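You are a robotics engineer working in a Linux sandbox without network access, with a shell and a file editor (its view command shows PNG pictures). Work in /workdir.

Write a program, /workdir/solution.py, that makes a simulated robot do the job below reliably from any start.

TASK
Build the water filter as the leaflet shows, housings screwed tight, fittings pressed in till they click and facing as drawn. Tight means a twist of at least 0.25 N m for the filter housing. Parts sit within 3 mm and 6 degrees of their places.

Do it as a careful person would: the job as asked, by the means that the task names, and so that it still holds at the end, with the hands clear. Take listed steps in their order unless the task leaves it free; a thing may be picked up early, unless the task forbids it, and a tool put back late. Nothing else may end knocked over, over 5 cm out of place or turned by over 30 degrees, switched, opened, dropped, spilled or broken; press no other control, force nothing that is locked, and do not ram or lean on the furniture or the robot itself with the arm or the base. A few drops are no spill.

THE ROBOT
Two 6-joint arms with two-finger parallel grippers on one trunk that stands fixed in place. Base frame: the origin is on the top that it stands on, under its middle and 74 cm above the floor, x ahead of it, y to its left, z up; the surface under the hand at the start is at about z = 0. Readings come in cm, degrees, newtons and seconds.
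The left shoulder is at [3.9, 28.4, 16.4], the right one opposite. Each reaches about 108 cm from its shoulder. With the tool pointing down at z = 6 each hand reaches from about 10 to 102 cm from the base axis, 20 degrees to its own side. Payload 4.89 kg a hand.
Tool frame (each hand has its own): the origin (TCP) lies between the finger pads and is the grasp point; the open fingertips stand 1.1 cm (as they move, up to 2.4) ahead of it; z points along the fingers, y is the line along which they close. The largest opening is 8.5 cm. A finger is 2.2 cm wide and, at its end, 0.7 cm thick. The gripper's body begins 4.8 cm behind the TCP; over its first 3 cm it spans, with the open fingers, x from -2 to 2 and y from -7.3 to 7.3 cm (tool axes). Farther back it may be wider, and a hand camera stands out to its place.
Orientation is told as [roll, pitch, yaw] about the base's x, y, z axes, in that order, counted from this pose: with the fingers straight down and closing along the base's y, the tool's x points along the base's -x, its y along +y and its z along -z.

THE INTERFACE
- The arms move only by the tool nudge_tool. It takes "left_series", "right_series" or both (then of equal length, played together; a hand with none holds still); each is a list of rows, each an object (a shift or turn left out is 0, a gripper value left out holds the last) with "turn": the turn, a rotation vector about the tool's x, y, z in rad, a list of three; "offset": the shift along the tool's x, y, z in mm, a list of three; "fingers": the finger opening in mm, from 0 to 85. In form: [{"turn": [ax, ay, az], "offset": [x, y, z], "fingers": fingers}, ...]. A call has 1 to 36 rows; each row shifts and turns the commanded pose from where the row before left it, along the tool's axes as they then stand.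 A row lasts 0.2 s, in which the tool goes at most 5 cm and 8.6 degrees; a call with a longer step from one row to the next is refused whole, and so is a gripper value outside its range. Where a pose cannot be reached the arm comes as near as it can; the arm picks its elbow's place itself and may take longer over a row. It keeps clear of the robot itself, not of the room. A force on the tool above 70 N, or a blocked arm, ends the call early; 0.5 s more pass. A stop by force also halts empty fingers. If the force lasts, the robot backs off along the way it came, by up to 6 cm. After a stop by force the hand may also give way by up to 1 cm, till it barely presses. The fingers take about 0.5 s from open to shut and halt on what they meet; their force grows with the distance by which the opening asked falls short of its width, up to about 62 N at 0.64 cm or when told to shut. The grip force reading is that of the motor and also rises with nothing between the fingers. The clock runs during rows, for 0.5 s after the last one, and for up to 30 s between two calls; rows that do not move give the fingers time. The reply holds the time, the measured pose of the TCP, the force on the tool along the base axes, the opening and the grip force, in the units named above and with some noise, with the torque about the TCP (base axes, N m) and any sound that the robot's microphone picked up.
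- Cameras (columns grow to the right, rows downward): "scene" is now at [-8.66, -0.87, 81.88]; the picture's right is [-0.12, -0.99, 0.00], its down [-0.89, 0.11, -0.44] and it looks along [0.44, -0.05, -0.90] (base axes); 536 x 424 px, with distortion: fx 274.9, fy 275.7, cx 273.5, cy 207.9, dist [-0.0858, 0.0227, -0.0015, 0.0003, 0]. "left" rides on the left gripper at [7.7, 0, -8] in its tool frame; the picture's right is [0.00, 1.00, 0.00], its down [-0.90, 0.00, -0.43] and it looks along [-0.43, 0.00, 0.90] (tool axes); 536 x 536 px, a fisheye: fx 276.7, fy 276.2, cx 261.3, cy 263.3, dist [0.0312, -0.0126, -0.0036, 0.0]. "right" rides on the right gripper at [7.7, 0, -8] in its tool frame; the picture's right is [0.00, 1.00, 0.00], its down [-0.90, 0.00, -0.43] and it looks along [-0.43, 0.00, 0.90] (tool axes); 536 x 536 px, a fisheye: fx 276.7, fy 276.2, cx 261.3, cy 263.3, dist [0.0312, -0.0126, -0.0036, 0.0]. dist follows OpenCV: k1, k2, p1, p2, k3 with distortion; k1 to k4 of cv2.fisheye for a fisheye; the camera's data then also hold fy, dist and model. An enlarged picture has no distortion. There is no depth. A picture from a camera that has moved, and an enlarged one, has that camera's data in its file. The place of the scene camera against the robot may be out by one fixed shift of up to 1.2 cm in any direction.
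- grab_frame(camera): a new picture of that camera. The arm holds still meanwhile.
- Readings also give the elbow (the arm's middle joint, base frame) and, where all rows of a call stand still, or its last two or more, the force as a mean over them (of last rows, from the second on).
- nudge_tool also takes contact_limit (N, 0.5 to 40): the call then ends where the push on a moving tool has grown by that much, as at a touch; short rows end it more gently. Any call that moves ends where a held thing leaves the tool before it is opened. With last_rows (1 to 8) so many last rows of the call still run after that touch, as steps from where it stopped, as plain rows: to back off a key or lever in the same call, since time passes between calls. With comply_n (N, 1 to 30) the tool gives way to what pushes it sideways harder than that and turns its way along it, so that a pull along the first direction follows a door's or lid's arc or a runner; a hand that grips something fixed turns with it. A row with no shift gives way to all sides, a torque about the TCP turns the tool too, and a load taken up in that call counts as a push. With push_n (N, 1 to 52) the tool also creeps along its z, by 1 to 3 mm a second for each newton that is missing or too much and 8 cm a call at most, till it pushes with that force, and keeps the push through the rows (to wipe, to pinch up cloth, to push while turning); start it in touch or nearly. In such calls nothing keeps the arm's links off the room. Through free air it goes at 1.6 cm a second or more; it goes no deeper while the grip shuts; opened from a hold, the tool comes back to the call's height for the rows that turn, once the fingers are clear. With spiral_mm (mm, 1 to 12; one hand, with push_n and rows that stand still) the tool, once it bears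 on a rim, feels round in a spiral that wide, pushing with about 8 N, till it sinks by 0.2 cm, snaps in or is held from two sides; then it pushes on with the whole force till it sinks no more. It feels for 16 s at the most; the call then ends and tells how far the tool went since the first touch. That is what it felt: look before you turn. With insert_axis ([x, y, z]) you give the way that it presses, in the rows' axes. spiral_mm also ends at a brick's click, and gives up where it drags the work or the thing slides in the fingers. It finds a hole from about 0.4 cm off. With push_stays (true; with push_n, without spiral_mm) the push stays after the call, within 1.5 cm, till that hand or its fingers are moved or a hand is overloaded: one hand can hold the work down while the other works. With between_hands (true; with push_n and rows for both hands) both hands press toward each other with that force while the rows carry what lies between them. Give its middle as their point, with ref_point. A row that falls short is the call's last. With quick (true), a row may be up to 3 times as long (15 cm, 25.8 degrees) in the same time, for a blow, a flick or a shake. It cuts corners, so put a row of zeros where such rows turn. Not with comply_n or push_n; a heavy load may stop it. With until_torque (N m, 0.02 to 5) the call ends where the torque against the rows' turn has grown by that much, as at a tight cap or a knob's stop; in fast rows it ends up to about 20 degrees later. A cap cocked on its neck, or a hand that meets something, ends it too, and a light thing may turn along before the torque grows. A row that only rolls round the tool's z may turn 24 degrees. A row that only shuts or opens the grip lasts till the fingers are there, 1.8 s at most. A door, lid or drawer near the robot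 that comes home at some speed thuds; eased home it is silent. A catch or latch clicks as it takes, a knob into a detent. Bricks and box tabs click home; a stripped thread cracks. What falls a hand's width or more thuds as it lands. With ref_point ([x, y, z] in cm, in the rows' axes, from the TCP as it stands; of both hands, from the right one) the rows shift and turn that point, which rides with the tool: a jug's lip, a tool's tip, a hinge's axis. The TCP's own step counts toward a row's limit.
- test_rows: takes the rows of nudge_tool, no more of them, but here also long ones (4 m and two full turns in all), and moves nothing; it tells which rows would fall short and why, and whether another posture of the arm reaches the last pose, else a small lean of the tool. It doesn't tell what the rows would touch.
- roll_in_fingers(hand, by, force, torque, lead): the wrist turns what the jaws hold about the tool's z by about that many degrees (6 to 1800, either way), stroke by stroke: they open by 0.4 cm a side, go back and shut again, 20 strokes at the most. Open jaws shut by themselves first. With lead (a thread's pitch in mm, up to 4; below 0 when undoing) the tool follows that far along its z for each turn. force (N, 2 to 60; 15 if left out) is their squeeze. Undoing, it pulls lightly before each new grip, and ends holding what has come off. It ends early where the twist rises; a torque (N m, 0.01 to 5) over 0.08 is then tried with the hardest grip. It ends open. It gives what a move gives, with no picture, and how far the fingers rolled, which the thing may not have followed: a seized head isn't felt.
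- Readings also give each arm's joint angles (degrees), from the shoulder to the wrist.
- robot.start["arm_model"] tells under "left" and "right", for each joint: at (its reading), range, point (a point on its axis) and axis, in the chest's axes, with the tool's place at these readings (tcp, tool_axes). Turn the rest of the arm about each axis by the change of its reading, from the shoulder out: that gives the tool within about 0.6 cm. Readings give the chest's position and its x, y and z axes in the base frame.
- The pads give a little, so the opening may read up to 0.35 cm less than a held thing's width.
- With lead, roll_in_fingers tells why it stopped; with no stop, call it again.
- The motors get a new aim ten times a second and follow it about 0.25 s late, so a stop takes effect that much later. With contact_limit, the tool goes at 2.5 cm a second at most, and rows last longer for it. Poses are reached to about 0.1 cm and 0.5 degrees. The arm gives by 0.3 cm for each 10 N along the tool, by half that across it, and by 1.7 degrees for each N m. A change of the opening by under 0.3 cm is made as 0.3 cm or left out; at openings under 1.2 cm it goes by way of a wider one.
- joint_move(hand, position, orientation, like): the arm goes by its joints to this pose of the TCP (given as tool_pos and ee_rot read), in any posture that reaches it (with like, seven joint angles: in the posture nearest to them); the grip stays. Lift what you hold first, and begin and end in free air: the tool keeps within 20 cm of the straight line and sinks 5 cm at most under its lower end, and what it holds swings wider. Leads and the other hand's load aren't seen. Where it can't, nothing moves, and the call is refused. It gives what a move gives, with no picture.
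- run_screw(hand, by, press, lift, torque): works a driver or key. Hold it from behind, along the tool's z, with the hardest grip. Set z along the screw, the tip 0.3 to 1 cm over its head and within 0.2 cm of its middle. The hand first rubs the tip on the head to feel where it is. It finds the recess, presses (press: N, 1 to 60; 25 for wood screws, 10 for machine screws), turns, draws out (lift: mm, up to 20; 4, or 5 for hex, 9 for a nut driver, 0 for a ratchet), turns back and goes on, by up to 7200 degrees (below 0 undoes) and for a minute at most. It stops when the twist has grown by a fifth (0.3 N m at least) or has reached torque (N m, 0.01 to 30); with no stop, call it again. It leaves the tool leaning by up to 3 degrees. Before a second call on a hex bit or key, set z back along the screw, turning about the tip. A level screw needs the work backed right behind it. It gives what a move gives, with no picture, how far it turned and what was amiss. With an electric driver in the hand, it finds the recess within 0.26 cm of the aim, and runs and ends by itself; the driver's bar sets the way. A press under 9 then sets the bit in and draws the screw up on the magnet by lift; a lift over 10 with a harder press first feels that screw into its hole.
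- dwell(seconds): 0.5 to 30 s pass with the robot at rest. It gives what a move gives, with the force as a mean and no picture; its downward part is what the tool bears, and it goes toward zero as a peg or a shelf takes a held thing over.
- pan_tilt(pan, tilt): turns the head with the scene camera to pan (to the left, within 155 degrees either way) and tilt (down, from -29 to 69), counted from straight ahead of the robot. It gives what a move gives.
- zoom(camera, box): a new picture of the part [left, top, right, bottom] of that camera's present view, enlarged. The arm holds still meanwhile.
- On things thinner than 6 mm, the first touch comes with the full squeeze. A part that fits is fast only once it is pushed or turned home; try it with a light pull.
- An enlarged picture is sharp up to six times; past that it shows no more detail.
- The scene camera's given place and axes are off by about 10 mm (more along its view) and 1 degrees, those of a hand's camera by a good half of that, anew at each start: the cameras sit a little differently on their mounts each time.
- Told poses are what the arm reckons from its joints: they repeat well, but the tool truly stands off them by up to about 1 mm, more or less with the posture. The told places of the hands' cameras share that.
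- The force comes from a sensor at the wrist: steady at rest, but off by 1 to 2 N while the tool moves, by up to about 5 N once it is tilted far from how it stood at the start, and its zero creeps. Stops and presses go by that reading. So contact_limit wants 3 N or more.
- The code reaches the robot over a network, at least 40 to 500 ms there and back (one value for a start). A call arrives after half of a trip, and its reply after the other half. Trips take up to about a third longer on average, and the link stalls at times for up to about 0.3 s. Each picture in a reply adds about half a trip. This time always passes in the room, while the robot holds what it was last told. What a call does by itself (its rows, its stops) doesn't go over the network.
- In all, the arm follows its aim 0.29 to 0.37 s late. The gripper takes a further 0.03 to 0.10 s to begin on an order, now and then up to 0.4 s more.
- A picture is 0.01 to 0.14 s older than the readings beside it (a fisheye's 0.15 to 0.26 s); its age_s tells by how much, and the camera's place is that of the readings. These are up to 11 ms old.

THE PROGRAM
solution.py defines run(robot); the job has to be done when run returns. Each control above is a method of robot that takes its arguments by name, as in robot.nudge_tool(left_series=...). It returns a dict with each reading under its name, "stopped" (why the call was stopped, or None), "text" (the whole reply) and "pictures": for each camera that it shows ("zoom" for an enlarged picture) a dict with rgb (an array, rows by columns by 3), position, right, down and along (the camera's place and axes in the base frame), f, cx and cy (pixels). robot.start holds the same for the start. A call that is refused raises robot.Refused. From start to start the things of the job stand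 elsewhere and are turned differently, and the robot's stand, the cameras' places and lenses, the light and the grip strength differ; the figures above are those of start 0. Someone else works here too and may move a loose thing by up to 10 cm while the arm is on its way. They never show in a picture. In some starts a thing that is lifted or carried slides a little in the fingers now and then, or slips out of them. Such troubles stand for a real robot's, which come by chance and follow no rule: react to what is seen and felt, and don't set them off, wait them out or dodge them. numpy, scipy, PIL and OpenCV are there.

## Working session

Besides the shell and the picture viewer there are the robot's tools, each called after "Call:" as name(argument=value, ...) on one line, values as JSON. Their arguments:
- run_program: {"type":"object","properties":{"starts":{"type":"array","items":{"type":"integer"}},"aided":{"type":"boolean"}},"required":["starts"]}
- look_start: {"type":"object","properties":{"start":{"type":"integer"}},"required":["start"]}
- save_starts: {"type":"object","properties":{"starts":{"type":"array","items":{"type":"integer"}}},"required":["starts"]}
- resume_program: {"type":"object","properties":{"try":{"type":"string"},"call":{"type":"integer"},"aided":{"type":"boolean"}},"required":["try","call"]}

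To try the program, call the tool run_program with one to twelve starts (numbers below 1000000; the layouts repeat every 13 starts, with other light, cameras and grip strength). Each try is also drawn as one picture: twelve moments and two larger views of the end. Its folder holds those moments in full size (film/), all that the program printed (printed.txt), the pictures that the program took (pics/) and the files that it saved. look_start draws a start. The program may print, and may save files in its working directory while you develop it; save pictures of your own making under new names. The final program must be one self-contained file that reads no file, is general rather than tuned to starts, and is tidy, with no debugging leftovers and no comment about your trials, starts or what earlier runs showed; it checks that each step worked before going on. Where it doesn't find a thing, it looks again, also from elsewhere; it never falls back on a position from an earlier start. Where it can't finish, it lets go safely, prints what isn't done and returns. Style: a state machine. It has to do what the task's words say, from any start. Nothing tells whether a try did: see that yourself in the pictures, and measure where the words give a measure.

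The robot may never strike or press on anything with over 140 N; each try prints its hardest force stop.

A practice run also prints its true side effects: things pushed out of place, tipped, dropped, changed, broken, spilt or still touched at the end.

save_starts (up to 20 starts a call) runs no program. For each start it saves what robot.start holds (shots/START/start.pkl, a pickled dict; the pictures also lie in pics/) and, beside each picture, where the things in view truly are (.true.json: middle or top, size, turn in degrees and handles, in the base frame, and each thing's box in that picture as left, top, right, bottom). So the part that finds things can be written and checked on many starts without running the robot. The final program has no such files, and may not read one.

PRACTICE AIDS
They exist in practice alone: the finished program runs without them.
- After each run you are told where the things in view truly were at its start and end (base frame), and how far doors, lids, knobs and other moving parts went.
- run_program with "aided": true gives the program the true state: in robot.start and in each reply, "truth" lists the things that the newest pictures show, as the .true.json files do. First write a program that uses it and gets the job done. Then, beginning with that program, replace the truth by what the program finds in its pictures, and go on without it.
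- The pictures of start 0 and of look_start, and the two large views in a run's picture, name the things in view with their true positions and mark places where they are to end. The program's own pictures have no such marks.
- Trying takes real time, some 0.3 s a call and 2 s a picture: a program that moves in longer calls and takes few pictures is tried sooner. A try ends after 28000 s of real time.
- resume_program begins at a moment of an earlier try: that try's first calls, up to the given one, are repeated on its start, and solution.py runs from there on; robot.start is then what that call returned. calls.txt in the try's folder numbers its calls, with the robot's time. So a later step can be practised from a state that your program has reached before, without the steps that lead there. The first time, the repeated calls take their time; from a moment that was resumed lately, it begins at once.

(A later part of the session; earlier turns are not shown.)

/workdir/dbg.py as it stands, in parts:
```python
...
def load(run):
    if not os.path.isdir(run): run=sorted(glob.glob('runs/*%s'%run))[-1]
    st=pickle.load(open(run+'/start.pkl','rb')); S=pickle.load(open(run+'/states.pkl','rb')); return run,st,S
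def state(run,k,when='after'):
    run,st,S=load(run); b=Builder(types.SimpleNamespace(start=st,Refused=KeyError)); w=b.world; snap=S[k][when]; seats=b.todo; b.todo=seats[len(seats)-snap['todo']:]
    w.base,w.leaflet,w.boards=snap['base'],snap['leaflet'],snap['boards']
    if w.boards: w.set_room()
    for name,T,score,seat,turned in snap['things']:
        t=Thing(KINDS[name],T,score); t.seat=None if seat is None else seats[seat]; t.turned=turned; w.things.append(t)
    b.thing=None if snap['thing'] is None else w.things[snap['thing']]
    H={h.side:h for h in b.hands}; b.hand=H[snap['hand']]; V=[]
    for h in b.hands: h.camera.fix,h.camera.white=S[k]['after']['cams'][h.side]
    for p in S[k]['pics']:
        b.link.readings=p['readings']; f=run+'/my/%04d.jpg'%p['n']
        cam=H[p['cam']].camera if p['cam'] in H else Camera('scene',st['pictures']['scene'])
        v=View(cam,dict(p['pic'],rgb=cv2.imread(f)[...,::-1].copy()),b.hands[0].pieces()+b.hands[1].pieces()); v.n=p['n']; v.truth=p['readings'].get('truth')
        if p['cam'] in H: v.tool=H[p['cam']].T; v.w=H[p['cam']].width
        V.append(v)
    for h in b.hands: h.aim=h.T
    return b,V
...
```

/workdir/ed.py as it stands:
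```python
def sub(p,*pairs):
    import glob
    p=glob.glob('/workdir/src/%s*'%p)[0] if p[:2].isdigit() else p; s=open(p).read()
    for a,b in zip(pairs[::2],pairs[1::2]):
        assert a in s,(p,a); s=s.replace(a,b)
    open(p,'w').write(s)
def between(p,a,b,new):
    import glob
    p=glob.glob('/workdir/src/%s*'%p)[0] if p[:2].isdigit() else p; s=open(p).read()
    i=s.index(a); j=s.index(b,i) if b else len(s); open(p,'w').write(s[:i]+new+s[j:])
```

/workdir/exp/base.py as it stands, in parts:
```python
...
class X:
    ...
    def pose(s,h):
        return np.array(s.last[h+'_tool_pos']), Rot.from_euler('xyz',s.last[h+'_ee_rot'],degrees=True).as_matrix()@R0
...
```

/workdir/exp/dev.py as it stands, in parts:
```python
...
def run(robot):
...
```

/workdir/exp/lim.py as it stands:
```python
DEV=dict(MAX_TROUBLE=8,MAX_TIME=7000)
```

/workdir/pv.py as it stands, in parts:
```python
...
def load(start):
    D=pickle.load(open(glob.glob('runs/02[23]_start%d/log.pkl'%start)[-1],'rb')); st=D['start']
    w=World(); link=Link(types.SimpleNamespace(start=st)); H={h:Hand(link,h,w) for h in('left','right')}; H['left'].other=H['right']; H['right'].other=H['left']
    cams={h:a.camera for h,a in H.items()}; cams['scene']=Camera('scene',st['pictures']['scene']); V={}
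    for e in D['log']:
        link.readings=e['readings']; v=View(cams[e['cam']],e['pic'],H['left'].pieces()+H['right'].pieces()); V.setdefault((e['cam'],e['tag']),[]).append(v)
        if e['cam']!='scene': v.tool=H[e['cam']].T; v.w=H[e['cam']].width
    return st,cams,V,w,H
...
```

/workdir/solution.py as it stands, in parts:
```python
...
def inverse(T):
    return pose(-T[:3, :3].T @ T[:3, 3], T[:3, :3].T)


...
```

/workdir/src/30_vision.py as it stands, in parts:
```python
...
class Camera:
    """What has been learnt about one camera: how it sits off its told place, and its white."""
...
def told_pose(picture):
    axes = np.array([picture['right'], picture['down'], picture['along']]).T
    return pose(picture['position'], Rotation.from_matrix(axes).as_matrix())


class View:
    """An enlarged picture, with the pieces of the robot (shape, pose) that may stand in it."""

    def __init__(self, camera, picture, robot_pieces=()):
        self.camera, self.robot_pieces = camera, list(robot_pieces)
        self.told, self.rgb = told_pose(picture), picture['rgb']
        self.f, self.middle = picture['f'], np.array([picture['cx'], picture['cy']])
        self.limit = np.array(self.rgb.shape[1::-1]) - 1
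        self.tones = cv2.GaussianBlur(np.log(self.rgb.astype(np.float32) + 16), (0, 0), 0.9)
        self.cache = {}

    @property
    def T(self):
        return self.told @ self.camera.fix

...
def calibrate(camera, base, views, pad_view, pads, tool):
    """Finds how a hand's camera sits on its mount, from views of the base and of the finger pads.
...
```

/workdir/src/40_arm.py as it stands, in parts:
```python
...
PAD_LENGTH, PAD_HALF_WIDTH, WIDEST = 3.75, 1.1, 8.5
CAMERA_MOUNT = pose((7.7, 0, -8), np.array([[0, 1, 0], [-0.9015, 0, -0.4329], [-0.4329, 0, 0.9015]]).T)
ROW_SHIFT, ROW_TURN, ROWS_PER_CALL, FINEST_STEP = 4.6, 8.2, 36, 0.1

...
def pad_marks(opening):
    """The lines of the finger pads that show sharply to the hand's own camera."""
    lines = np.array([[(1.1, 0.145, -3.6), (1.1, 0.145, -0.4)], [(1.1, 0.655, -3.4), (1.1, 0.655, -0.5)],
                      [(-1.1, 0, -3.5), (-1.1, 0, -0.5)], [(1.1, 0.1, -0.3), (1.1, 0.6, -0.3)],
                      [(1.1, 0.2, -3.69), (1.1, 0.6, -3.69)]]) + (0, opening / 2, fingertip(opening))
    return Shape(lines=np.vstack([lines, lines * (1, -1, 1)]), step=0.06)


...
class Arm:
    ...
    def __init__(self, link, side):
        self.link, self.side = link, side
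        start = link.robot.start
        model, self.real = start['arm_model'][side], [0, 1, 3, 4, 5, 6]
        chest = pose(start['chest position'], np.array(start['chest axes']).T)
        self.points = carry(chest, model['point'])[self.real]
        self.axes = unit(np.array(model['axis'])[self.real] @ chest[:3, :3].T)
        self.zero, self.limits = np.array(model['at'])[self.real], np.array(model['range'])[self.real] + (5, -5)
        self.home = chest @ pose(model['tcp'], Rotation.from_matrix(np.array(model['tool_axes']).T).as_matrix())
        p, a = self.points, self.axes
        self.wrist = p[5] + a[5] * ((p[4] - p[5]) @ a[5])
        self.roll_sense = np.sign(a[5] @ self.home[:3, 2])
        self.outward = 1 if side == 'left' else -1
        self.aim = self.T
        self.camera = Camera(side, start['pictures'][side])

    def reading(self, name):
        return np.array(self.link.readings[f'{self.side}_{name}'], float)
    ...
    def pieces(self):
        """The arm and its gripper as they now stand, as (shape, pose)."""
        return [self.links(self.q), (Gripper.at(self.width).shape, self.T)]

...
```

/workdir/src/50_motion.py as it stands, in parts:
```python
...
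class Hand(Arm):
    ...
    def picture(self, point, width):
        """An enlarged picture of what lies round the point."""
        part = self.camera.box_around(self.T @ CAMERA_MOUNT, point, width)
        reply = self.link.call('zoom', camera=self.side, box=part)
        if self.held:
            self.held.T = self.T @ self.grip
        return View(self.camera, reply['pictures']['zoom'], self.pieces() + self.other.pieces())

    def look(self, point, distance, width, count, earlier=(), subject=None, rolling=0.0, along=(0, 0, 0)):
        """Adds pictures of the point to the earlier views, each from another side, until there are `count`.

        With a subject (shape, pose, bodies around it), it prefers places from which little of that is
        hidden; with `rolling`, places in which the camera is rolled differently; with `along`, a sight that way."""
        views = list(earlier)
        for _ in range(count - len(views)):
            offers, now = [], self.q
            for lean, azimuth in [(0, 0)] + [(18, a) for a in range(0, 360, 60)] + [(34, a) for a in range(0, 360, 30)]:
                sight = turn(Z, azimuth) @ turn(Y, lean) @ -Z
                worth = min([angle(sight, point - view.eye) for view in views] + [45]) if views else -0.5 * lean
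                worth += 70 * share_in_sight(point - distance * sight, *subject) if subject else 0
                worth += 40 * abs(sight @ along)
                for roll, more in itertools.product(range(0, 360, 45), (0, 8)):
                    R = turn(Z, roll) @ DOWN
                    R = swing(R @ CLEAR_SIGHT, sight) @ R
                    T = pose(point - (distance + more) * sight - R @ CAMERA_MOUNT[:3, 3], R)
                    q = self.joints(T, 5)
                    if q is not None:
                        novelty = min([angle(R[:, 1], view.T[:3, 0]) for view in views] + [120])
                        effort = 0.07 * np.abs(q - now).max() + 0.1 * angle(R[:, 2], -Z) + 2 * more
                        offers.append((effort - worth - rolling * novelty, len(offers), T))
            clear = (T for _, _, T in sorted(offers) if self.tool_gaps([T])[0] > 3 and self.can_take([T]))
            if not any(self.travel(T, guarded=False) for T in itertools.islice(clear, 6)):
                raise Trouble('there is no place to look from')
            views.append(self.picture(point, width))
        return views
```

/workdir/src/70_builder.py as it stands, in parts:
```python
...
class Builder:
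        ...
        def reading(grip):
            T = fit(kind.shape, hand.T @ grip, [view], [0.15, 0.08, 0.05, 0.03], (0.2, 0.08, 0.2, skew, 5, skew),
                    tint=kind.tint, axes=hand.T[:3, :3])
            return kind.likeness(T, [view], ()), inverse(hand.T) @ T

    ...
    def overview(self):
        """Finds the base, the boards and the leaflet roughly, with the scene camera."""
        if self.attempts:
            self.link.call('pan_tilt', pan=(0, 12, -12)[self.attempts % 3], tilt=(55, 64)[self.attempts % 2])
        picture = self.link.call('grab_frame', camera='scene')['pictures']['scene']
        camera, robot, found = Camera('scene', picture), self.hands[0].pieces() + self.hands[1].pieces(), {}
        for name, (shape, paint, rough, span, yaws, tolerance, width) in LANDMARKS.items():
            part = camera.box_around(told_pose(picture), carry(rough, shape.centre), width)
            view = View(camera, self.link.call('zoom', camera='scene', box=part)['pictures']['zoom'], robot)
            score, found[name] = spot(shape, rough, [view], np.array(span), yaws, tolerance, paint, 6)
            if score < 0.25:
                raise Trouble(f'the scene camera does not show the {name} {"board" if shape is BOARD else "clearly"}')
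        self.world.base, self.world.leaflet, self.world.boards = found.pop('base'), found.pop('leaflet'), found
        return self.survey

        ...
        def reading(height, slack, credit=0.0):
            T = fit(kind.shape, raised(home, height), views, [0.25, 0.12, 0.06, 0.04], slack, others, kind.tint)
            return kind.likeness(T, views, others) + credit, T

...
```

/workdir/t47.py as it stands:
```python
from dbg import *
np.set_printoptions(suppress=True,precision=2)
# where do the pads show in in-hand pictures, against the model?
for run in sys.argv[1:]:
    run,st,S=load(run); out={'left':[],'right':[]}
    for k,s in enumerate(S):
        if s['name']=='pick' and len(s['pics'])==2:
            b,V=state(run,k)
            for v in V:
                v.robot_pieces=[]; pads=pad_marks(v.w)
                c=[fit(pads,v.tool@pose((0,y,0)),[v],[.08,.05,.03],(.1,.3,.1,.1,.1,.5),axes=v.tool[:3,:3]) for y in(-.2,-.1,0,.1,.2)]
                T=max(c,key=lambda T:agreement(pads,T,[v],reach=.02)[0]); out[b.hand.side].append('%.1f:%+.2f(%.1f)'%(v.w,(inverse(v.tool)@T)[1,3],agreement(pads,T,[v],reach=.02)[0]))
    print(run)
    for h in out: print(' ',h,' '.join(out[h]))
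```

```bash
cd /workdir; grep -n "CAMERA_MOUNT" src/* exp/dev.py *.py | grep -v solution | cut -c1-140; python3 - <<'E'
from ed import *
sub('30','''class View:
    """An enlarged picture, with the pieces of the robot (shape, pose) that may stand in it."""

    def __init__(self, camera, picture, robot_pieces=()):
        self.camera, self.robot_pieces = camera, list(robot_pieces)
        self.told, self.rgb = told_pose(picture), picture['rgb']
''','''class View:
    """An enlarged picture, with the camera's told pose and the pieces of the robot (shape, pose) that may stand in it."""

    def __init__(self, camera, picture, told, robot_pieces):
        self.camera, self.told, self.robot_pieces, self.rgb = camera, told, robot_pieces, picture['rgb']
''')
sub('40',"CAMERA_MOUNT = pose((7.7, 0, -8), np.array([[0, 1, 0], [-0.9015, 0, -0.4329], [-0.4329, 0, 0.9015]]).T)\n","",
"        self.camera = Camera(side, start['pictures'][side])\n","        self.camera = Camera(side, start['pictures'][side])\n        self.mount = inverse(self.T) @ told_pose(start['pictures'][side])\n")
sub('50',"self.T @ CAMERA_MOUNT, point","self.T @ self.mount, point","R @ CAMERA_MOUNT[:3, 3]","R @ self.mount[:3, 3]",
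"reply['pictures']['zoom'], self.pieces()","reply['pictures']['zoom'], self.T @ self.mount, self.pieces()",
'''"""An enlarged picture of what lies round the point."""''','''"""An enlarged picture of what lies round the point, placed by the tool's own reading."""''')
sub('70',"box=part)['pictures']['zoom'], robot)","box=part)['pictures']['zoom'], told_pose(picture), robot)")
sub('dbg.py',"v=View(cam,dict(p['pic'],rgb=cv2.imread(f)[...,::-1].copy()),b.hands[0].pieces()+b.hands[1].pieces())",
"v=View(cam,dict(p['pic'],rgb=cv2.imread(f)[...,::-1].copy()),H[p['cam']].T@H[p['cam']].mount if p['cam'] in H and (int(run.split('/')[-1][:3])>33 or OPT['tool']) else told_pose(p['pic']),b.hands[0].pieces()+b.hands[1].pieces())",
"    for h in b.hands: h.camera.fix,h.camera.white=S[k]['after']['cams'][h.side]\n","    for h in b.hands: h.camera.fix,h.camera.white=S[k]['after']['cams'][h.side]\n    if OPT['tool'] and k>1 and int(run.split('/')[-1][:3])<=33:\n        for h in b.hands: h.camera.fix=recal(run)[h.side]\n",
"def state(run,k","""OPT=dict(tool=bool(os.environ.get('TOOL')))
def recal(run):
    f=run+'/recal.pkl'
    if not os.path.exists(f):
        S=load(run)[2]; k=[i for i,s in enumerate(S) if s['name']=='survey'][-1]; b,V=state(run,k); R={}
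        for h,vs in zip(b.hands,(V[:4],V[7:11])):
            vs[3].robot_pieces=[]; base,q=calibrate(h.camera,b.world.base,vs[:3],vs[3],pad_marks(vs[3].w),vs[3].tool); R[h.side]=h.camera.fix; R['q'+h.side]=q; R['base'+h.side]=base
        pickle.dump(R,open(f,'wb'))
    return pickle.load(open(f,'rb'))
def state(run,k""")
sub('pv.py',"v=View(cams[e['cam']],e['pic'],","v=View(cams[e['cam']],e['pic'],told_pose(e['pic']),")
E
./build.sh exp/dev.py exp/lim.py; cat ov.py | head -12; TOOL=1 python3 t47.py 033_start83 033_start88; python3 - <<'E'
import pickle,numpy as np
np.set_printoptions(suppress=True,precision=2)
for r in(83,88):
    R=pickle.load(open('/workdir/runs/033_start%d/recal.pkl'%r,'rb')); print(R['qleft'],R['qright'],R['left'][:3,3],R['right'][:3,3],R['baseleft'][:3,3],R['baseright'][:3,3])
E
```

```text
src/40_arm.py:5:CAMERA_MOUNT = pose((7.7, 0, -8), np.array([[0, 1, 0], [-0.9015, 0, -0.4329], [-0.4329, 0, 0.9015]]).T)
src/50_motion.py:181:        part = self.camera.box_around(self.T @ CAMERA_MOUNT, point, width)
src/50_motion.py:203:                    T = pose(point - (distance + more) * sight - R @ CAMERA_MOUNT[:3, 3], R)
m7i.py:9:        M=CAMERA_MOUNT@c.fix
t2.py:12:        R=turn(Z,roll)@DOWN; R=swing(R@CLEAR_SIGHT,sight)@R; T=pose(eye-R@CAMERA_MOUNT[:3,3],R); q=a.joints(T,10)
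# offline helpers: load the program's modules, draw overlays
import glob,pickle,time,json,os,sys
for _f in sorted(glob.glob('/workdir/src/*.py')): exec(compile(open(_f).read(),_f,'exec'))
def draw(view,items,scale=1.5,g=.65,crop=None):
    im=view.rgb[...,::-1]; im=(255*np.clip(im/np.percentile(im,99.7),0,1)**g).astype(np.uint8)
    o=np.zeros(2)
    if crop is not None:
        u=view.project(np.array(crop[0],float)); h=crop[1]/2*view.f/np.linalg.norm(view.eye-crop[0]); scale=crop[2]/2/h; o=u-h
        im=cv2.warpAffine(im,np.array([[scale,0,-o[0]*scale],[0,scale,-o[1]*scale]]),(crop[2],crop[2]),flags=cv2.INTER_CUBIC)
    else:
        im=cv2.warpAffine(im,np.array([[scale,0,0],[0,scale,0.]]),(int(im.shape[1]*scale),int(im.shape[0]*scale)),flags=cv2.INTER_CUBIC)
    for it in items:
runs/033_start83
  left 2.3:-0.00(0.9) 0.7:-0.04(0.7) 2.3:-0.00(0.9) 0.7:-0.03(0.7) 2.3:+0.00(0.9) 0.7:-0.03(0.7) 4.8:-0.00(0.9) 3.4:-0.00(0.8) 4.9:-0.00(0.9) 3.3:-0.00(0.9) 4.9:-0.00(0.9) 3.4:-0.00(0.8) 3.2:+0.00(0.9) 1.6:+0.08(0.7) 3.2:-0.00(0.9) 1.6:+0.08(0.7) 3.2:+0.00(0.9) 1.6:+0.08(0.7)
  right 6.9:+0.00(0.9) 5.3:-0.00(0.9) 6.9:+0.00(0.9) 5.5:-0.01(0.9) 7.0:-0.00(0.9) 5.5:-0.01(0.9) 5.4:+0.01(0.9) 3.8:-0.01(0.7) 3.3:+0.01(0.9) 1.8:+0.05(0.6)
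runs/033_start88
  left 2.3:-0.00(0.9) 0.6:+0.05(0.6) 2.3:+0.00(0.9) 0.6:+0.05(0.6) 2.3:-0.00(0.9) 0.7:-0.07(0.7) 4.8:-0.00(0.9) 3.3:+0.00(0.8) 4.9:-0.00(0.9) 3.3:+0.01(0.8) 4.9:-0.00(0.9) 3.3:+0.01(0.8) 3.2:+0.00(0.9) 1.6:+0.07(0.7) 3.2:+0.00(0.8) 1.6:-0.08(0.7) 3.2:+0.00(0.9) 1.6:+0.08(0.7) 5.8:-0.00(0.9) 4.2:+0.01(0.8)
  right 6.9:+0.01(0.9) 5.5:-0.02(0.8) 7.0:+0.00(0.9) 5.3:-0.02(0.9) 6.9:+0.01(0.9) 5.4:-0.03(0.9) 6.9:+0.01(0.9) 5.4:-0.02(0.9) 5.4:+0.00(0.9) 3.8:-0.04(0.7) 3.3:+0.01(0.9) 1.8:+0.06(0.6) 5.8:+0.00(0.9) 4.1:-0.02(0.8) 3.6:+0.01(0.9) 2.0:+0.07(0.6) 4.0:+0.01(0.9) 2.6:-0.02(0.7) 5.0:+0.01(0.9) 3.3:-0.02(0.8) 2.7:+0.00(0.9) 1.0:-0.05(0.7)
0.7893883788109319 0.7692765456039541 [ 0.23 -0.19  0.25] [ 0.22 -0.09  0.39] [32.1  -5.76  0.02] [32.12 -5.78  0.02]
0.819519520087177 0.8274190937353555 [-0.38  0.26 -0.42] [ 1.04 -0.06  1.17] [32.03 -1.57 -0.01] [31.99 -1.57 -0.  ]
```

```bash
cd /workdir; ls; wc -l src/*; cat build.sh; cat exp/lim.py; cat exp/x.py 2>/dev/null | head -20; ls runs | tail -15
```

```text
__pycache__
build.sh
cache
cal11.pkl
cal12.npy
cal12.pkl
dbg.py
e1.py
e2.py
ed.py
exp
f1.py
m7.py
m7b.py
m7c.py
m7d.py
m7e.py
m7f.py
m7g.py
m7h.py
m7i.py
meas1.py
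meas2.py
mk.sh
mont.py
ov.py
pics
pv.py
rect.py
resume.txt
runs
selfc.py
shots
show.sh
sm.sh
solution.py
src
start0
sv.py
t1.py
t10.py
t11.py
t12.py
t13.py
t14.py
t15.py
t16.py
t17.py
t18.py
t2.py
t20.py
t21.py
t22.py
t23.py
t24.py
t25.py
t26.py
t27.py
t28.py
t3.py
t30.py
t31.py
t32.py
t33.py
t34.py
t35.py
t36.py
t37.py
t38.py
t39.py
t4.py
t40.py
t41.py
t42.py
t43.py
t44.py
t45.py
t46.py
t47.py
t5.py
t6.py
t7.py
t8.py
t9.py
tt.py
v
    14 src/00_head.py
   260 src/10_geometry.py
    58 src/20_parts.py
   365 src/30_vision.py
   185 src/35_finding.py
   274 src/40_arm.py
   215 src/50_motion.py
   284 src/60_plan.py
   562 src/70_builder.py
  2217 total
#!/bin/bash
cd /workdir; cat src/*.py "$@" > solution.py; python3 -m py_compile solution.py
DEV=dict(MAX_TROUBLE=8,MAX_TIME=7000)
DEV=dict(MAX_TROUBLE=3,CLICKED=True,STOP_AT='elbow')
031_start67
031_start68
031_start69
031_start71
031_start72
032_start72
033_start79
033_start81
033_start83
033_start84
033_start85
033_start86
033_start87
033_start88
033_start89
```

```bash
cd /workdir; cat src/70_builder.py
```

```text
# ---------------------------------------------------------------------------- the state machine

PATIENCE = 16
HOVER, HOOK_TILT = 0.45, 5
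SQUEEZES = {CARTRIDGE: 0.55, HOUSING: 0.75}
PRESSES = {shape: Grasp(pose(Z * (2 * shape.centre[2] + fingertip(opening)), DOWN), opening) for shape, opening in (
    (GASKET, 4.8), (CARTRIDGE, 0), (PLUG, 0), (GAUGE, 0), (ELBOW, 0), (KNOB, 0), (COLLAR, 2.35))}
SCREW_HEIGHT, FREE_TURNING, TIGHT = 13.3, 900, 0.45
LANDMARKS = {  # shape, paint, a rough pose, how far off it may stand, its yaws, tolerance, width of the picture
    'base': (BASE, 'any', flat_pose(32, 0, 0), (19, 25), range(0, 180, 4), 0.5, 66),
    'left': (BOARD, 'wood', flat_pose(38, 30, 0), (17, 20), range(-44, 46, 4), 0.6, 66),
    'right': (BOARD, 'wood', flat_pose(38, -30, 0), (17, 20), range(-44, 46, 4), 0.6, 66),
    'leaflet': (LEAFLET, 'any', pose((60, 0, 0), turn(Y, 30)), (17, 38), range(-30, 31, 3), 0.75, 90)}


class Builder:
    """Builds the filter. Each state is a method that does one step and returns the next state."""

    def __init__(self, robot):
        self.link, self.world = Link(robot), World()
        self.hands = left, right = [Hand(self.link, side, self.world) for side in ('left', 'right')]
        left.other, right.other = right, left
        self.hand, self.todo, self.attempts = left, assembly(), 0
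        self.thing, self.move, self.frame = None, None, None
        self.places, self.flaws, self.second_chance = [], [], False

    def run(self):
        state = self.overview
        while state:
            try:
                state = state()
            except Trouble as trouble:
                print(f'{self.seat.name}: {trouble}')
                state = self.recover

    # ---- helpers

    @property
    def seat(self):
        return self.todo[0]

    def count_attempt(self):
        """Counts one more attempt at the present seat, and tells whether that is one too many."""
        self.attempts += 1
        return self.attempts > PATIENCE

    def use(self, hand):
        hand.other.park()
        self.hand = hand
        return hand

    def use_nearest(self, point):
        return self.use(self.hands[int(point[1] < 0)])

    def seek_near(self, *points):
        """Starts a search that begins at the points and goes on over the whole table."""
        known = [T[:3, 3] + 3 * X for T in (*self.world.boards.values(), self.world.base)]
        everywhere = known + list(grid((22, -54), (48, 54), 26))
        if points:
            everywhere.sort(key=lambda place: np.linalg.norm(place - points[0]))
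        self.places = [point * (1, 1, 0) for point in points] + everywhere
        return self.seek

    def lose(self, *things):
        self.world.things = [thing for thing in self.world.things if thing not in things]
        self.thing = None
        return self.seek_near(*(thing.centre for thing in things))

    def review(self, views):
        """The loose things that should show in the views, but don't."""
        gone = []
        for thing in self.world.loose():
            others = self.world.bodies(thing)
            in_view = [view for view in views if agreement(*thing.body, [view], others)[1] > 0.65
                       and view.inside(view.project(carry(thing.T, thing.kind.shape.core()))).all()]
            if thing is not self.thing and len(in_view) > 1:
                seen = thing.kind.refine(thing.T, in_view, others)
                if seen.score > thing.score:
                    thing.T, thing.score = seen.T, seen.score
                elif seen.score < min(FOUND - 0.08, thing.score - 0.2):
                    gone.append(thing)
        return gone

    def fit_base(self, views):
        """How well the views show the base about where it was, and its pose there."""
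        others = [thing.body for thing in self.world.things]
        seeds = self.world.base, fit(BASE, self.world.base, views, [0.5, 0.25], (0.8, 0.8, 0, 0, 0, 3), others)
        return max((refit(BASE, T, views, (0.3, 0.3, 0, 0, 0, 1), others) for T in seeds), key=lambda pair: pair[0])

    def follow_base(self, views):
        """Takes the base's pose from the views. Tells whether it is still about where it was."""
        score, T = self.fit_base(views)
        if score > FOUND:
            self.world.move_base(T)
        return score > FOUND

    def base_is_gone(self):
        """Tells whether a wide picture shows a fair part of the base's place, but not the base."""
        view = self.hand.picture(carry(self.world.base, np.r_[self.seat.T[:2, 3], SLAB_TOP]), 30)
        visible = agreement(BASE, self.world.base, [view], [thing.body for thing in self.world.things])[1]
        return visible > 0.12 and self.fit_base([view])[0] < FOUND

    def find_base(self):
        """Finds the base anew after it has been moved."""
        views = self.hand.look(self.world.base[:3, 3], 46, 56, 2)
        self.world.move_base(spot(BASE, self.world.base, views, 13, range(-45, 46, 3), 0.4, count=8)[1])
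        if not self.follow_base(views):
            raise Trouble('the base is not in sight')

    def plan(self):
        """The next move for the chosen part: by good grasps if possible, else by poor ones, else to tip it over."""
        move = Planner(self.hands, self.thing, [self.seat]).first_move(11)
        for goals in ([self.seat], topplings(self.world, self.thing)):
            move = move or Planner(self.hands, self.thing, goals, askew_grasps(self.world, self.thing)).first_move(12)
        if not move:
            raise Trouble('there is no way to take the part')
        return move

    def measure_grip(self, view):
        """Finds how the load sits in the fingers. It may have slid or turned between the pads."""
        hand, kind = self.hand, self.thing.kind
        if not hand.has_load():
            raise Trouble('the part has slipped out')
        skew = np.degrees(0.05 / kind.shape.size) + 3 * (self.move.grasp not in Grasp.all_of(kind))

        def reading(grip):
            T = fit(kind.shape, hand.T @ grip, [view], [0.15, 0.08, 0.05, 0.03], (0.2, 0.08, 0.2, skew, 5, skew),
                    tint=kind.tint, axes=hand.T[:3, :3])
            return kind.likeness(T, [view], ()), inverse(hand.T) @ T

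        score, grip = reading(hand.firm_grip)
        if score < 0.72:
            slid = max((reading(shifted(pivoted(hand.firm_grip, turn(Y, a), 1.5 * Z), (x, 0, z))) for a, x, z in
                        itertools.product((-12, 0, 12), (-0.5, 0, 0.5), np.linspace(-0.3, 1.8, 5))), key=lambda pair: pair[0])
            if slid[0] > max(score + 0.18, FOUND):
                score, grip = slid
                hand.firm_grip = grip
        if score > 0.35:
            hand.grip, self.thing.T = grip, hand.T @ grip

    def check_grip(self):
        self.measure_grip(self.hand.picture(carry(self.hand.T @ self.hand.grip, self.thing.kind.shape.centre),
                                            2.2 * self.thing.kind.shape.size + 2))

    def tool_at(self, height):
        """The tool's pose that holds the load at that height over its target."""
        return raised(self.frame @ self.move.target, height) @ inverse(self.hand.grip)

    def height(self):
        """How high the load is over its target."""
        return (self.hand.T @ self.hand.grip - self.frame @ self.move.target)[2, 3]

    def yaw_error(self, T):
        """How far the part at T is turned from the way it has to face in its seat."""
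        return 0.0 if self.seat.kind.is_round else angle_about(Z, (self.world.base @ self.seat.T)[:3, 0], T[:3, 0])

    def set_down(self):
        """Lowers the load onto a roomy place of the table, just as it is held, and lets it go."""
        hand = self.hand
        for place in roomy_places(self.world, hand.held):
            if hand.travel(shifted(hand.T, (place - carry(hand.T @ hand.grip, hand.held.kind.shape.centre)) * (1, 1, 0))):
                break
        hand.feel(raised(hand.aim, -hand.aim[2, 3]), 5)
        hand.held.T = hand.T @ hand.grip
        hand.let_go(LET_GO, 5)

    # ---- states: getting to know the table

    def overview(self):
        """Finds the base, the boards and the leaflet roughly, with the scene camera."""
        if self.attempts:
            self.link.call('pan_tilt', pan=(0, 12, -12)[self.attempts % 3], tilt=(55, 64)[self.attempts % 2])
        picture = self.link.call('grab_frame', camera='scene')['pictures']['scene']
        camera, robot, found = Camera('scene', picture), self.hands[0].pieces() + self.hands[1].pieces(), {}
        for name, (shape, paint, rough, span, yaws, tolerance, width) in LANDMARKS.items():
            part = camera.box_around(told_pose(picture), carry(rough, shape.centre), width)
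            view = View(camera, self.link.call('zoom', camera='scene', box=part)['pictures']['zoom'], told_pose(picture), robot)
            score, found[name] = spot(shape, rough, [view], np.array(span), yaws, tolerance, paint, 6)
            if score < 0.25:
                raise Trouble(f'the scene camera does not show the {name} {"board" if shape is BOARD else "clearly"}')
        self.world.base, self.world.leaflet, self.world.boards = found.pop('base'), found.pop('leaflet'), found
        return self.survey

    def survey(self):
        """Calibrates the hands' cameras on the base, and finds the parts."""
        world, zones = self.world, []
        world.set_room(UNSEEN)
        rough_base, rough_boards = world.base, dict(world.boards)
        for hand in self.hands:
            hand.fingers(5)
            hand.park()
        for hand in self.hands:
            middle = world.base[:3, 3] + 3 * Z
            views = self.use(hand).look(middle, 42, 40, 3, rolling=0.15)
            pads = hand.picture(carry(hand.T, 0.5 * Z), 10)
            pads.robot_pieces = []
            world.base, quality = calibrate(hand.camera, world.base, views, pads, pad_marks(hand.width), hand.T)
            if quality < 0.6:
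                raise Trouble(f'the {hand.side} camera could not be calibrated')
            board = pose(rough_boards[hand.side][:3, 3])
            zones += [(views, middle, 18), (hand.look(board[:3, 3] + (3, 0, 2), 46, 44, 3), board[:3, 3] + 3 * X, 21)]
            quality, world.boards[hand.side] = spot(BOARDS[hand.side], board, zones[-1][0], 12, range(-30, 31, 3), 0.45, count=8)
            if quality < 0.45:
                raise Trouble(f'the {hand.side} board does not show clearly')
        world.leaflet = shifted(world.leaflet, world.base[:3, 3] - rough_base[:3, 3])
        world.set_room()
        world.things = detect(world.missing(), world, [zones[0], zones[1], zones[3]])
        return self.seek_near()

    def seek(self):
        """Looks at one place after another for the parts whose place is not known."""
        world = self.world
        if not world.missing() or not self.places:
            return self.choose
        place = self.places.pop(0)
        try:
            views = self.use_nearest(place).look(place + 2 * Z, 44, 44, 3)
        except Trouble:
            return self.seek
        gone = self.review(views)
        world.things = [thing for thing in world.things if thing not in gone]
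        for any_way in (False, True):
            world.things += detect(world.missing(), world, [(views, place, 20)], any_way)
        return self.seek

    # ---- states: fetching a part

    def sight(self):
        """Looks closely at the next seat, since the work so far may have shifted the base."""
        mouth = self.world.base @ pose(np.r_[self.seat.T[:2, 3], SLAB_TOP + 0.5])
        if not self.follow_base(self.hand.look(mouth[:3, 3], 27, 22, 2, subject=(COLLAR, mouth, self.world.bodies()))):
            self.find_base()
        return self.choose

    def choose(self):
        """Picks the part that is easiest to bring to the next seat."""
        if self.count_attempt():
            return self.finish
        things, dearest = self.world.loose(self.seat.kind), np.inf
        if not things:
            return self.seek_near()
        self.thing = things[0]
        for thing in things if len(things) > 1 else ():
            move = Planner(self.hands, thing, [self.seat]).first_move(dearest)
            if move:
                self.thing, dearest = thing, move.cost
        return self.locate

    def locate(self):
        """Looks closely at the chosen part and at its neighbours."""
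        thing, size, faces = self.thing, self.thing.kind.shape.size, self.thing.kind.faces
        views = self.use_nearest(thing.centre).look(
            thing.centre, max(25, 3.5 * size), 2 * size + 12, 3 if faces or tilt(thing.T) > 15 else 2,
            subject=(*thing.body, self.world.bodies(thing)), along=thing.T[:3, :3] @ faces[0][1] if faces else 0 * Z)
        found = []
        for any_way in (False, True):
            if not any(seen.score > FOUND + 0.15 for seen in found):
                found += detect({thing.kind: 1}, self.world, [(views, thing.centre, 2)], any_way, thing)
        if not found:
            return self.lose(thing)
        seen = max(found, key=lambda seen: seen.score)
        thing.T, thing.score = seen.T, seen.score
        gone = self.review(views)
        return self.lose(*gone) if gone else self.pick

    def pick(self):
        """Takes the part and lifts it, unless it is in its seat and only wants a turn or another push."""
        thing, kind = self.thing, self.thing.kind
        move = self.move = self.plan()
        hand, grasp, others = self.use(move.hand), move.grasp, self.world.bodies(thing)
        thing.failed.append(move.source @ grasp.G)
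        hand.fingers(move.opening)
        hand.go(backed(move.source @ grasp.G, grasp.approach))
        view = hand.picture(thing.centre, 2.2 * kind.shape.size + 3)
        source = fit(kind.shape, move.source, [view], [0.25, 0.12, 0.06, 0.03], (0.3, 0.3, 0.02, 0.5, 0.5, 2), others, kind.tint)
        if kind.likeness(source, [view], others) < 0.4 - 0.1 * (len(thing.failed) - 1):
            raise Trouble('the part is no longer where it was')
        hand.settle(backed(source @ grasp.G, grasp.approach))
        if hand.feel(source @ grasp.G, 6) > 0.25:
            raise Trouble('the hand met something on its way to the part')
        hand.settle(source @ grasp.G)
        grip = inverse(hand.T) @ source
        hand.fingers(grasp.width - SQUEEZES.get(kind.shape, WIDEST))
        if not -0.35 < hand.width - grasp.width < 0.35:
            raise Trouble('the fingers did not shut on the part as planned')
        hand.held, hand.held_width = thing, hand.width
        hand.grip = hand.firm_grip = shifted(grip, -Y * (grip - inverse(grasp.G))[1, 3])
        if thing.seat:
            move.seat, move.target, self.frame, thing.pressed = self.seat, self.seat.T, self.world.base, False
            return self.swivel
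        hand.straight(raised(hand.aim, LIFT), 1.0, rest=1)
        self.check_grip()
        thing.failed, thing.pressed, self.second_chance = [], None, True
        return self.bring

    def bring(self):
        """Carries the part to above its seat, or to above a place where it can be taken in a better way."""
        hand, thing, grasp, world = self.hand, self.thing, self.move.grasp, self.world
        as_held = Grasp(inverse(hand.grip), grasp.width, 0, grasp.approach, grasp.is_sure)
        move = Planner(self.hands, thing, [self.seat], in_hand=(hand, as_held)).first_move(12)
        if move:
            self.move.seat, self.move.target = move.seat, move.target
        seat, self.frame = self.move.seat, self.move.seat.frame(world)
        heights = [seat.shaft + 1.5]
        if seat is self.seat:
            top = max([BOSS_TOP] + [carry(other.T, other.kind.shape.skin()[:, :3])[:, 2].max() for other in world.things if other.seat])
            heights = np.linspace(max(top + 1.5 - seat.T[2, 3], heights[0]), heights[0], 3)
        if not any(hand.travel(self.tool_at(height), 12) for height in np.unique(heights)[::-1]):
            raise Trouble('there is no clear way to carry the part')
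        self.check_grip()
        if seat is self.seat and self.base_is_gone():
            self.find_base()
            return self.finish if self.count_attempt() else self.bring
        return self.align

    # ---- states: putting a part in

    def align(self):
        """Brings the part just over the mouth of its seat, going by pictures that show both."""
        hand, seat, world = self.hand, self.move.seat, self.world
        self.frame = seat.frame(world)
        hand.settle(self.tool_at(max(self.height(), seat.shaft + HOVER)))
        if hand.feel(self.tool_at(seat.mouth + HOVER), 6) > 0.3:
            raise Trouble('the part met something on its way down')
        mouth = (self.frame @ self.move.target)[:3, 3] + Z * seat.mouth
        below = [thing for thing in world.things if thing.seat and seat.fit == 'push' and np.linalg.norm(thing.centre - mouth) < 5]
        shape, T = below[0].body if below else (BASE if seat is self.seat else BOARDS.get(seat.support), self.frame)
        for _ in range(3 if shape else 0):
            view = hand.picture(mouth + Z, 15 if self.thing.kind.shape.size > 4 else 12)
            self.measure_grip(view)
            others = [thing.body for thing in world.things if thing not in below]
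            seen = refit(shape, T, [view], (0.3, 0.3, 0.02 if below else 0.15, 0.3, 0.3, 1), others)[1]
            self.frame, T = seen @ inverse(T) @ self.frame, seen
            off = np.linalg.norm((self.tool_at(seat.mouth + HOVER) - hand.T)[:3, 3])
            hand.settle(self.tool_at(seat.mouth + HOVER), hand.grip[:3, 3])
            if off < 0.2:
                break
        return self.hook if seat.fit == 'hook' else self.insert

    def hook(self):
        """Hooks a gasket's far side over its boss, and draws the near side after it."""
        hand = self.hand
        centre = (self.frame @ self.move.target)[:3, 3]
        far = unit((centre - hand.T[:3, 3]) * (1, 1, 0))

        def tilted(height, shift):
            return shifted(pivoted(self.tool_at(height), turn(cross(Z, far), HOOK_TILT), centre + Z * height), shift * far)

        hand.settle(tilted(self.seat.mouth + HOVER, 0.1), hand.grip[:3, 3])
        hand.feel(tilted(self.seat.mouth - 0.7, 0.1), 4, 0.1)
        hand.straight(tilted(self.height() + 0.05, -0.08), rest=2)
        return self.release

    def insert(self):
        """Lowers the part into its seat, feeling round for the mouth if it bears on the rim."""
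        hand, seat = self.hand, self.move.seat
        hand.feel(self.tool_at(seat.landing - (0.4 if seat.mouth else 1.0)), 20 if seat.fit == 'push' else 5, 0.2)
        if seat.mouth and seat.fit != 'screw' and self.height() > seat.mouth - 0.3 and hand.has_load():
            hand.play([hand.aim] * 2, push_n=20 if seat.fit in ('push', 'click') else 9, spiral_mm=4,
                      insert_axis=(-hand.T[2, :3]).tolist())
        entered = self.height() < seat.mouth - 0.3
        return self.push if seat.fit == 'push' or (seat.fit == 'click' and entered) else self.release

    def swivel(self):
        """Turns a fitting that has not clicked yet, so that it faces as drawn."""
        hand, part = self.hand, self.hand.T @ self.hand.grip
        self.thing.turned = -self.yaw_error(part)
        if abs(self.thing.turned) > 1:
            hand.play([pivoted(hand.aim, turn(Z, a), part[:3, 3]) for a in np.linspace(0, self.thing.turned, 12)], until_torque=0.3)
        return self.push

    def push(self):
        """Pushes the part straight home: firmly, and then harder unless it has clicked.

        At a second try it may slide through the fingers until the palm bears on it."""
        hand = self.hand
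        for force in (25, 40):
            if hand.has_load() and not self.link.clicked:
                hand.feel(raised(hand.aim, (self.tool_at(-1.7 if self.thing.pressed is None else -4.5) - hand.aim)[2, 3]), force, 0.2)
        hand.straight(hand.T)
        return self.release

    def release(self):
        """Lets the part go where it is."""
        hand, thing, slide = self.hand, self.thing, max(-self.height(), 0)
        thing.T = raised(hand.T @ hand.grip, slide)
        thing.seat = thing.seat or (self.seat if self.move.seat is self.seat else None)
        hand.let_go(LET_GO, self.move.grasp.approach + slide)
        return self.inspect if thing.seat else self.choose

    def inspect(self):
        """Looks at how the part sits in its seat, and decides what it still needs."""
        hand, thing, seat, kind = self.hand, self.thing, self.seat, self.thing.kind
        if self.count_attempt():
            return self.finish
        home, width = self.world.base @ seat.T, 2 * kind.shape.size + 12
        middle = carry(home, kind.shape.centre)
        views = hand.look(middle, max(25, 3.5 * kind.shape.size), width, 2, [hand.picture(middle, width)],
                          (kind.shape, home, self.world.bodies(thing)))
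        if not self.follow_base(views):
            self.find_base()
            return self.inspect
        home, others = self.world.base @ seat.T, self.world.bodies(thing)

        def reading(height, slack, credit=0.0):
            T = fit(kind.shape, raised(home, height), views, [0.25, 0.12, 0.06, 0.04], slack, others, kind.tint)
            return kind.likeness(T, views, others) + credit, T

        found = [reading(height, (0.4, 0.4, 0.4, 8, 8, 6)) for height in np.linspace(0, seat.mouth, 4)]
        thing.score, thing.T = max(found + [reading(0, (0.02, 0.02, 0.005, 0.1, 0.1, 6), 0.06)], key=lambda pair: pair[0])
        *aside, height = thing.T[:3, 3] - home[:3, 3]
        centred = thing.score > FOUND - 0.1 and np.hypot(*aside) < 0.35
        entered = centred and height < seat.mouth - 0.3
        askew = abs(self.yaw_error(thing.T)) if entered else 0
        if seat.fit == 'click' and self.link.clicked:
            self.flaws += [f'the facing of the {seat.name}'] if askew > 6 else []
            return self.accept
        if askew > 3.5 and not thing.turned:
            return self.pick
        if centred and seat.fit == 'screw':
            return self.screw
        if entered and seat.fit != 'click' and (height < 0.55 if thing.pressed else height < 0.2 and tilt(thing.T) < 5):
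            return self.accept
        if (centred if seat.fit == 'hook' else entered) and (thing.pressed is None or height < seat.mouth / 2):
            return self.press if kind.shape in PRESSES else self.pick
        thing.seat = None
        return self.locate

    def press(self):
        """Pushes the part down with the fingertips; on a ring, one of them bears on its highest side."""
        thing, grasp = self.thing, PRESSES[self.thing.kind.shape]
        stances = np.array(sorted(self.world.base @ self.seat.T @ SPINS, key=lambda T: -abs(T[:2, 1] @ thing.T[:2, 2])))
        for count, hand in itertools.product((6, len(stances)), (self.hand, self.hand.other)):
            best = station(hand, thing, stances[:count], grasp, 0, 0)[1]
            if best is not None:
                break
        else:
            raise Trouble('there is no way to press the part')
        self.use(hand).fingers(grasp.width)
        hand.go(raised(stances[best] @ grasp.G, 2.5))
        view = hand.picture(stances[best][:3, 3] + Z, 12)
        base = refit(BASE, self.world.base, [view], (0.3, 0.3, 0.1, 0.3, 0.3, 1), [other.body for other in self.world.things])[1]
        down = base @ inverse(self.world.base) @ stances[best] @ grasp.G
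        hand.settle(raised(down, 2.2))
        hand.feel(raised(down, -1.2), 35)
        if self.seat.fit in ('push', 'click') and not self.link.clicked and (hand.T - down)[2, 3] > -0.4:
            hand.play([hand.aim] * 8, push_n=48)
        thing.pressed = abs((hand.T - down)[2, 3]) < 0.25
        hand.straight(raised(down, 5), rest=1)
        return self.inspect

    def wrench(self):
        """The hand that can turn the housing furthest in one stroke, with the stroke's first and last wrist angle."""
        offers, top = [], pose(np.r_[self.thing.centre[:2], SCREW_HEIGHT], DOWN)
        bodies = self.world.bodies(self.thing) + self.world.room
        for hand in (self.hand, self.hand.other):
            def is_free(angle):
                T = hand.rolled(top, angle)
                return T is not None and hand.can_take([T, raised(T, 4)]) and crowding([T], 7.0, bodies)[0] < 1
            runs = [list(run) for free, run in itertools.groupby(np.arange(-165, 166, 15) * hand.roll_sense, is_free) if free]
            offers += [(len(run), hand, run[0], run[-1]) for run in runs if len(run) > 5]
        if not offers:
            raise Trouble('no hand can turn the housing')
        return max(offers, key=lambda offer: offer[0])[1:]

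    def screw(self):
        """Turns the housing down, stroke by stroke, until it is tight."""
        hand, first, last = self.wrench()
        thing, top = self.thing, pose(np.r_[self.thing.centre[:2], SCREW_HEIGHT], DOWN)
        self.use(hand).fingers(7.0)
        hand.go(raised(hand.rolled(top, first), 4))
        view = hand.picture(thing.centre + 2 * Z, 17)
        thing.T = fit(HOUSING, thing.T, [view], [0.2, 0.1, 0.05], (0.2, 0.2, 0.05, 0.5, 0.5, 0), self.world.bodies(thing))
        top = pose(np.r_[carry(thing.T, 8 * Z)[:2], SCREW_HEIGHT], DOWN)
        hand.settle(raised(hand.rolled(top, first), 4))
        if hand.feel(hand.rolled(top, first), 8) > 0.3:
            raise Trouble('the hand met something on its way to the housing')
        stroke, seated = abs(last - first), False
        for _ in range(int(2 + 2000 / stroke)):
            hand.fingers(4.6)
            if not 4.95 < hand.width < 5.7:
                raise Trouble('the fingers did not shut on the housing')
            if seated and self.tighten():
                hand.aim = hand.T
                hand.let_go(1.2, 5)
                return self.accept
            if not seated:
                quick = np.clip(FREE_TURNING - thing.turned, 0, stroke)
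                seated = any(hand.spin(degrees, step, push_n=push, until_torque=0.15)
                             for degrees, step, push in ((quick, 22, 6), (stroke - quick, 3.5, 12)) if degrees > 1)
            else:
                seated = False
            thing.turned += abs(hand.q[5] - first)
            hand.fingers(6.5)
            hand.aim = hand.T
            hand.straight(hand.rolled(top, hand.q[5]))
            hand.spin((first - hand.q[5]) * hand.roll_sense, 23)
        raise Trouble('the housing does not get tight')

    def tighten(self):
        """Turns on in small steps. Tells whether the twist has become tight; it is left standing then."""
        for _ in range(12):
            self.hand.play([self.hand.aim @ flat_pose(0, 0, 2.5)] * 3, push_n=15)
            if self.hand.reading('wrist_torque')[2] > TIGHT:
                return True
        return False

    def accept(self):
        """Notes that the part is home."""
        self.thing.seat, self.thing.T = self.seat, self.world.base @ self.seat.T
        self.todo.pop(0)
        self.thing, self.attempts, self.link.clicked = None, 0, False
        return self.sight if self.todo else self.finish

    # ---- states: when something went wrong, and the end

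    def recover(self):
        """Frees the hand, and goes on from what is still known."""
        hand, thing = self.hand, self.thing
        if self.count_attempt():
            return self.finish
        if not self.world.things:
            return self.overview
        hand.play([hand.aim] * 3)
        hand.aim = hand.T
        if hand.has_load() and (thing.seat or self.link.clicked):
            return self.release
        if hand.has_load():
            now, lifted = hand.tool_gaps([hand.aim, raised(hand.aim, LIFT)])
            if lifted > min(now, 0.5):
                hand.feel(raised(hand.aim, LIFT), 15)
            if self.second_chance:
                self.second_chance = False
                self.check_grip()
                return self.bring
            self.set_down()
            return self.choose
        slipped = hand.held
        if slipped:
            thing.T = hand.T @ hand.grip
            if np.linalg.norm((self.world.base @ self.seat.T - thing.T)[:2, 3]) < 1:
                thing.seat = self.seat
        hand.let_go(LET_GO, 4)
        if thing and thing.seat:
            return self.inspect
        return self.lose(thing) if slipped else self.choose

    def finish(self):
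        """Leaves the hands empty and clear, and tells what is not done."""
        for hand in (self.hand, self.hand.other) if self.world.room else ():
            with contextlib.suppress(Trouble):
                if hand.has_load():
                    self.set_down()
                hand.held = None
                hand.park()
        left_over = self.flaws + [seat.name for seat in self.todo]
        print('Not done: ' + ', '.join(left_over) if left_over else 'The filter is built.')
        return None


def run(robot):
    Builder(robot).run()
```

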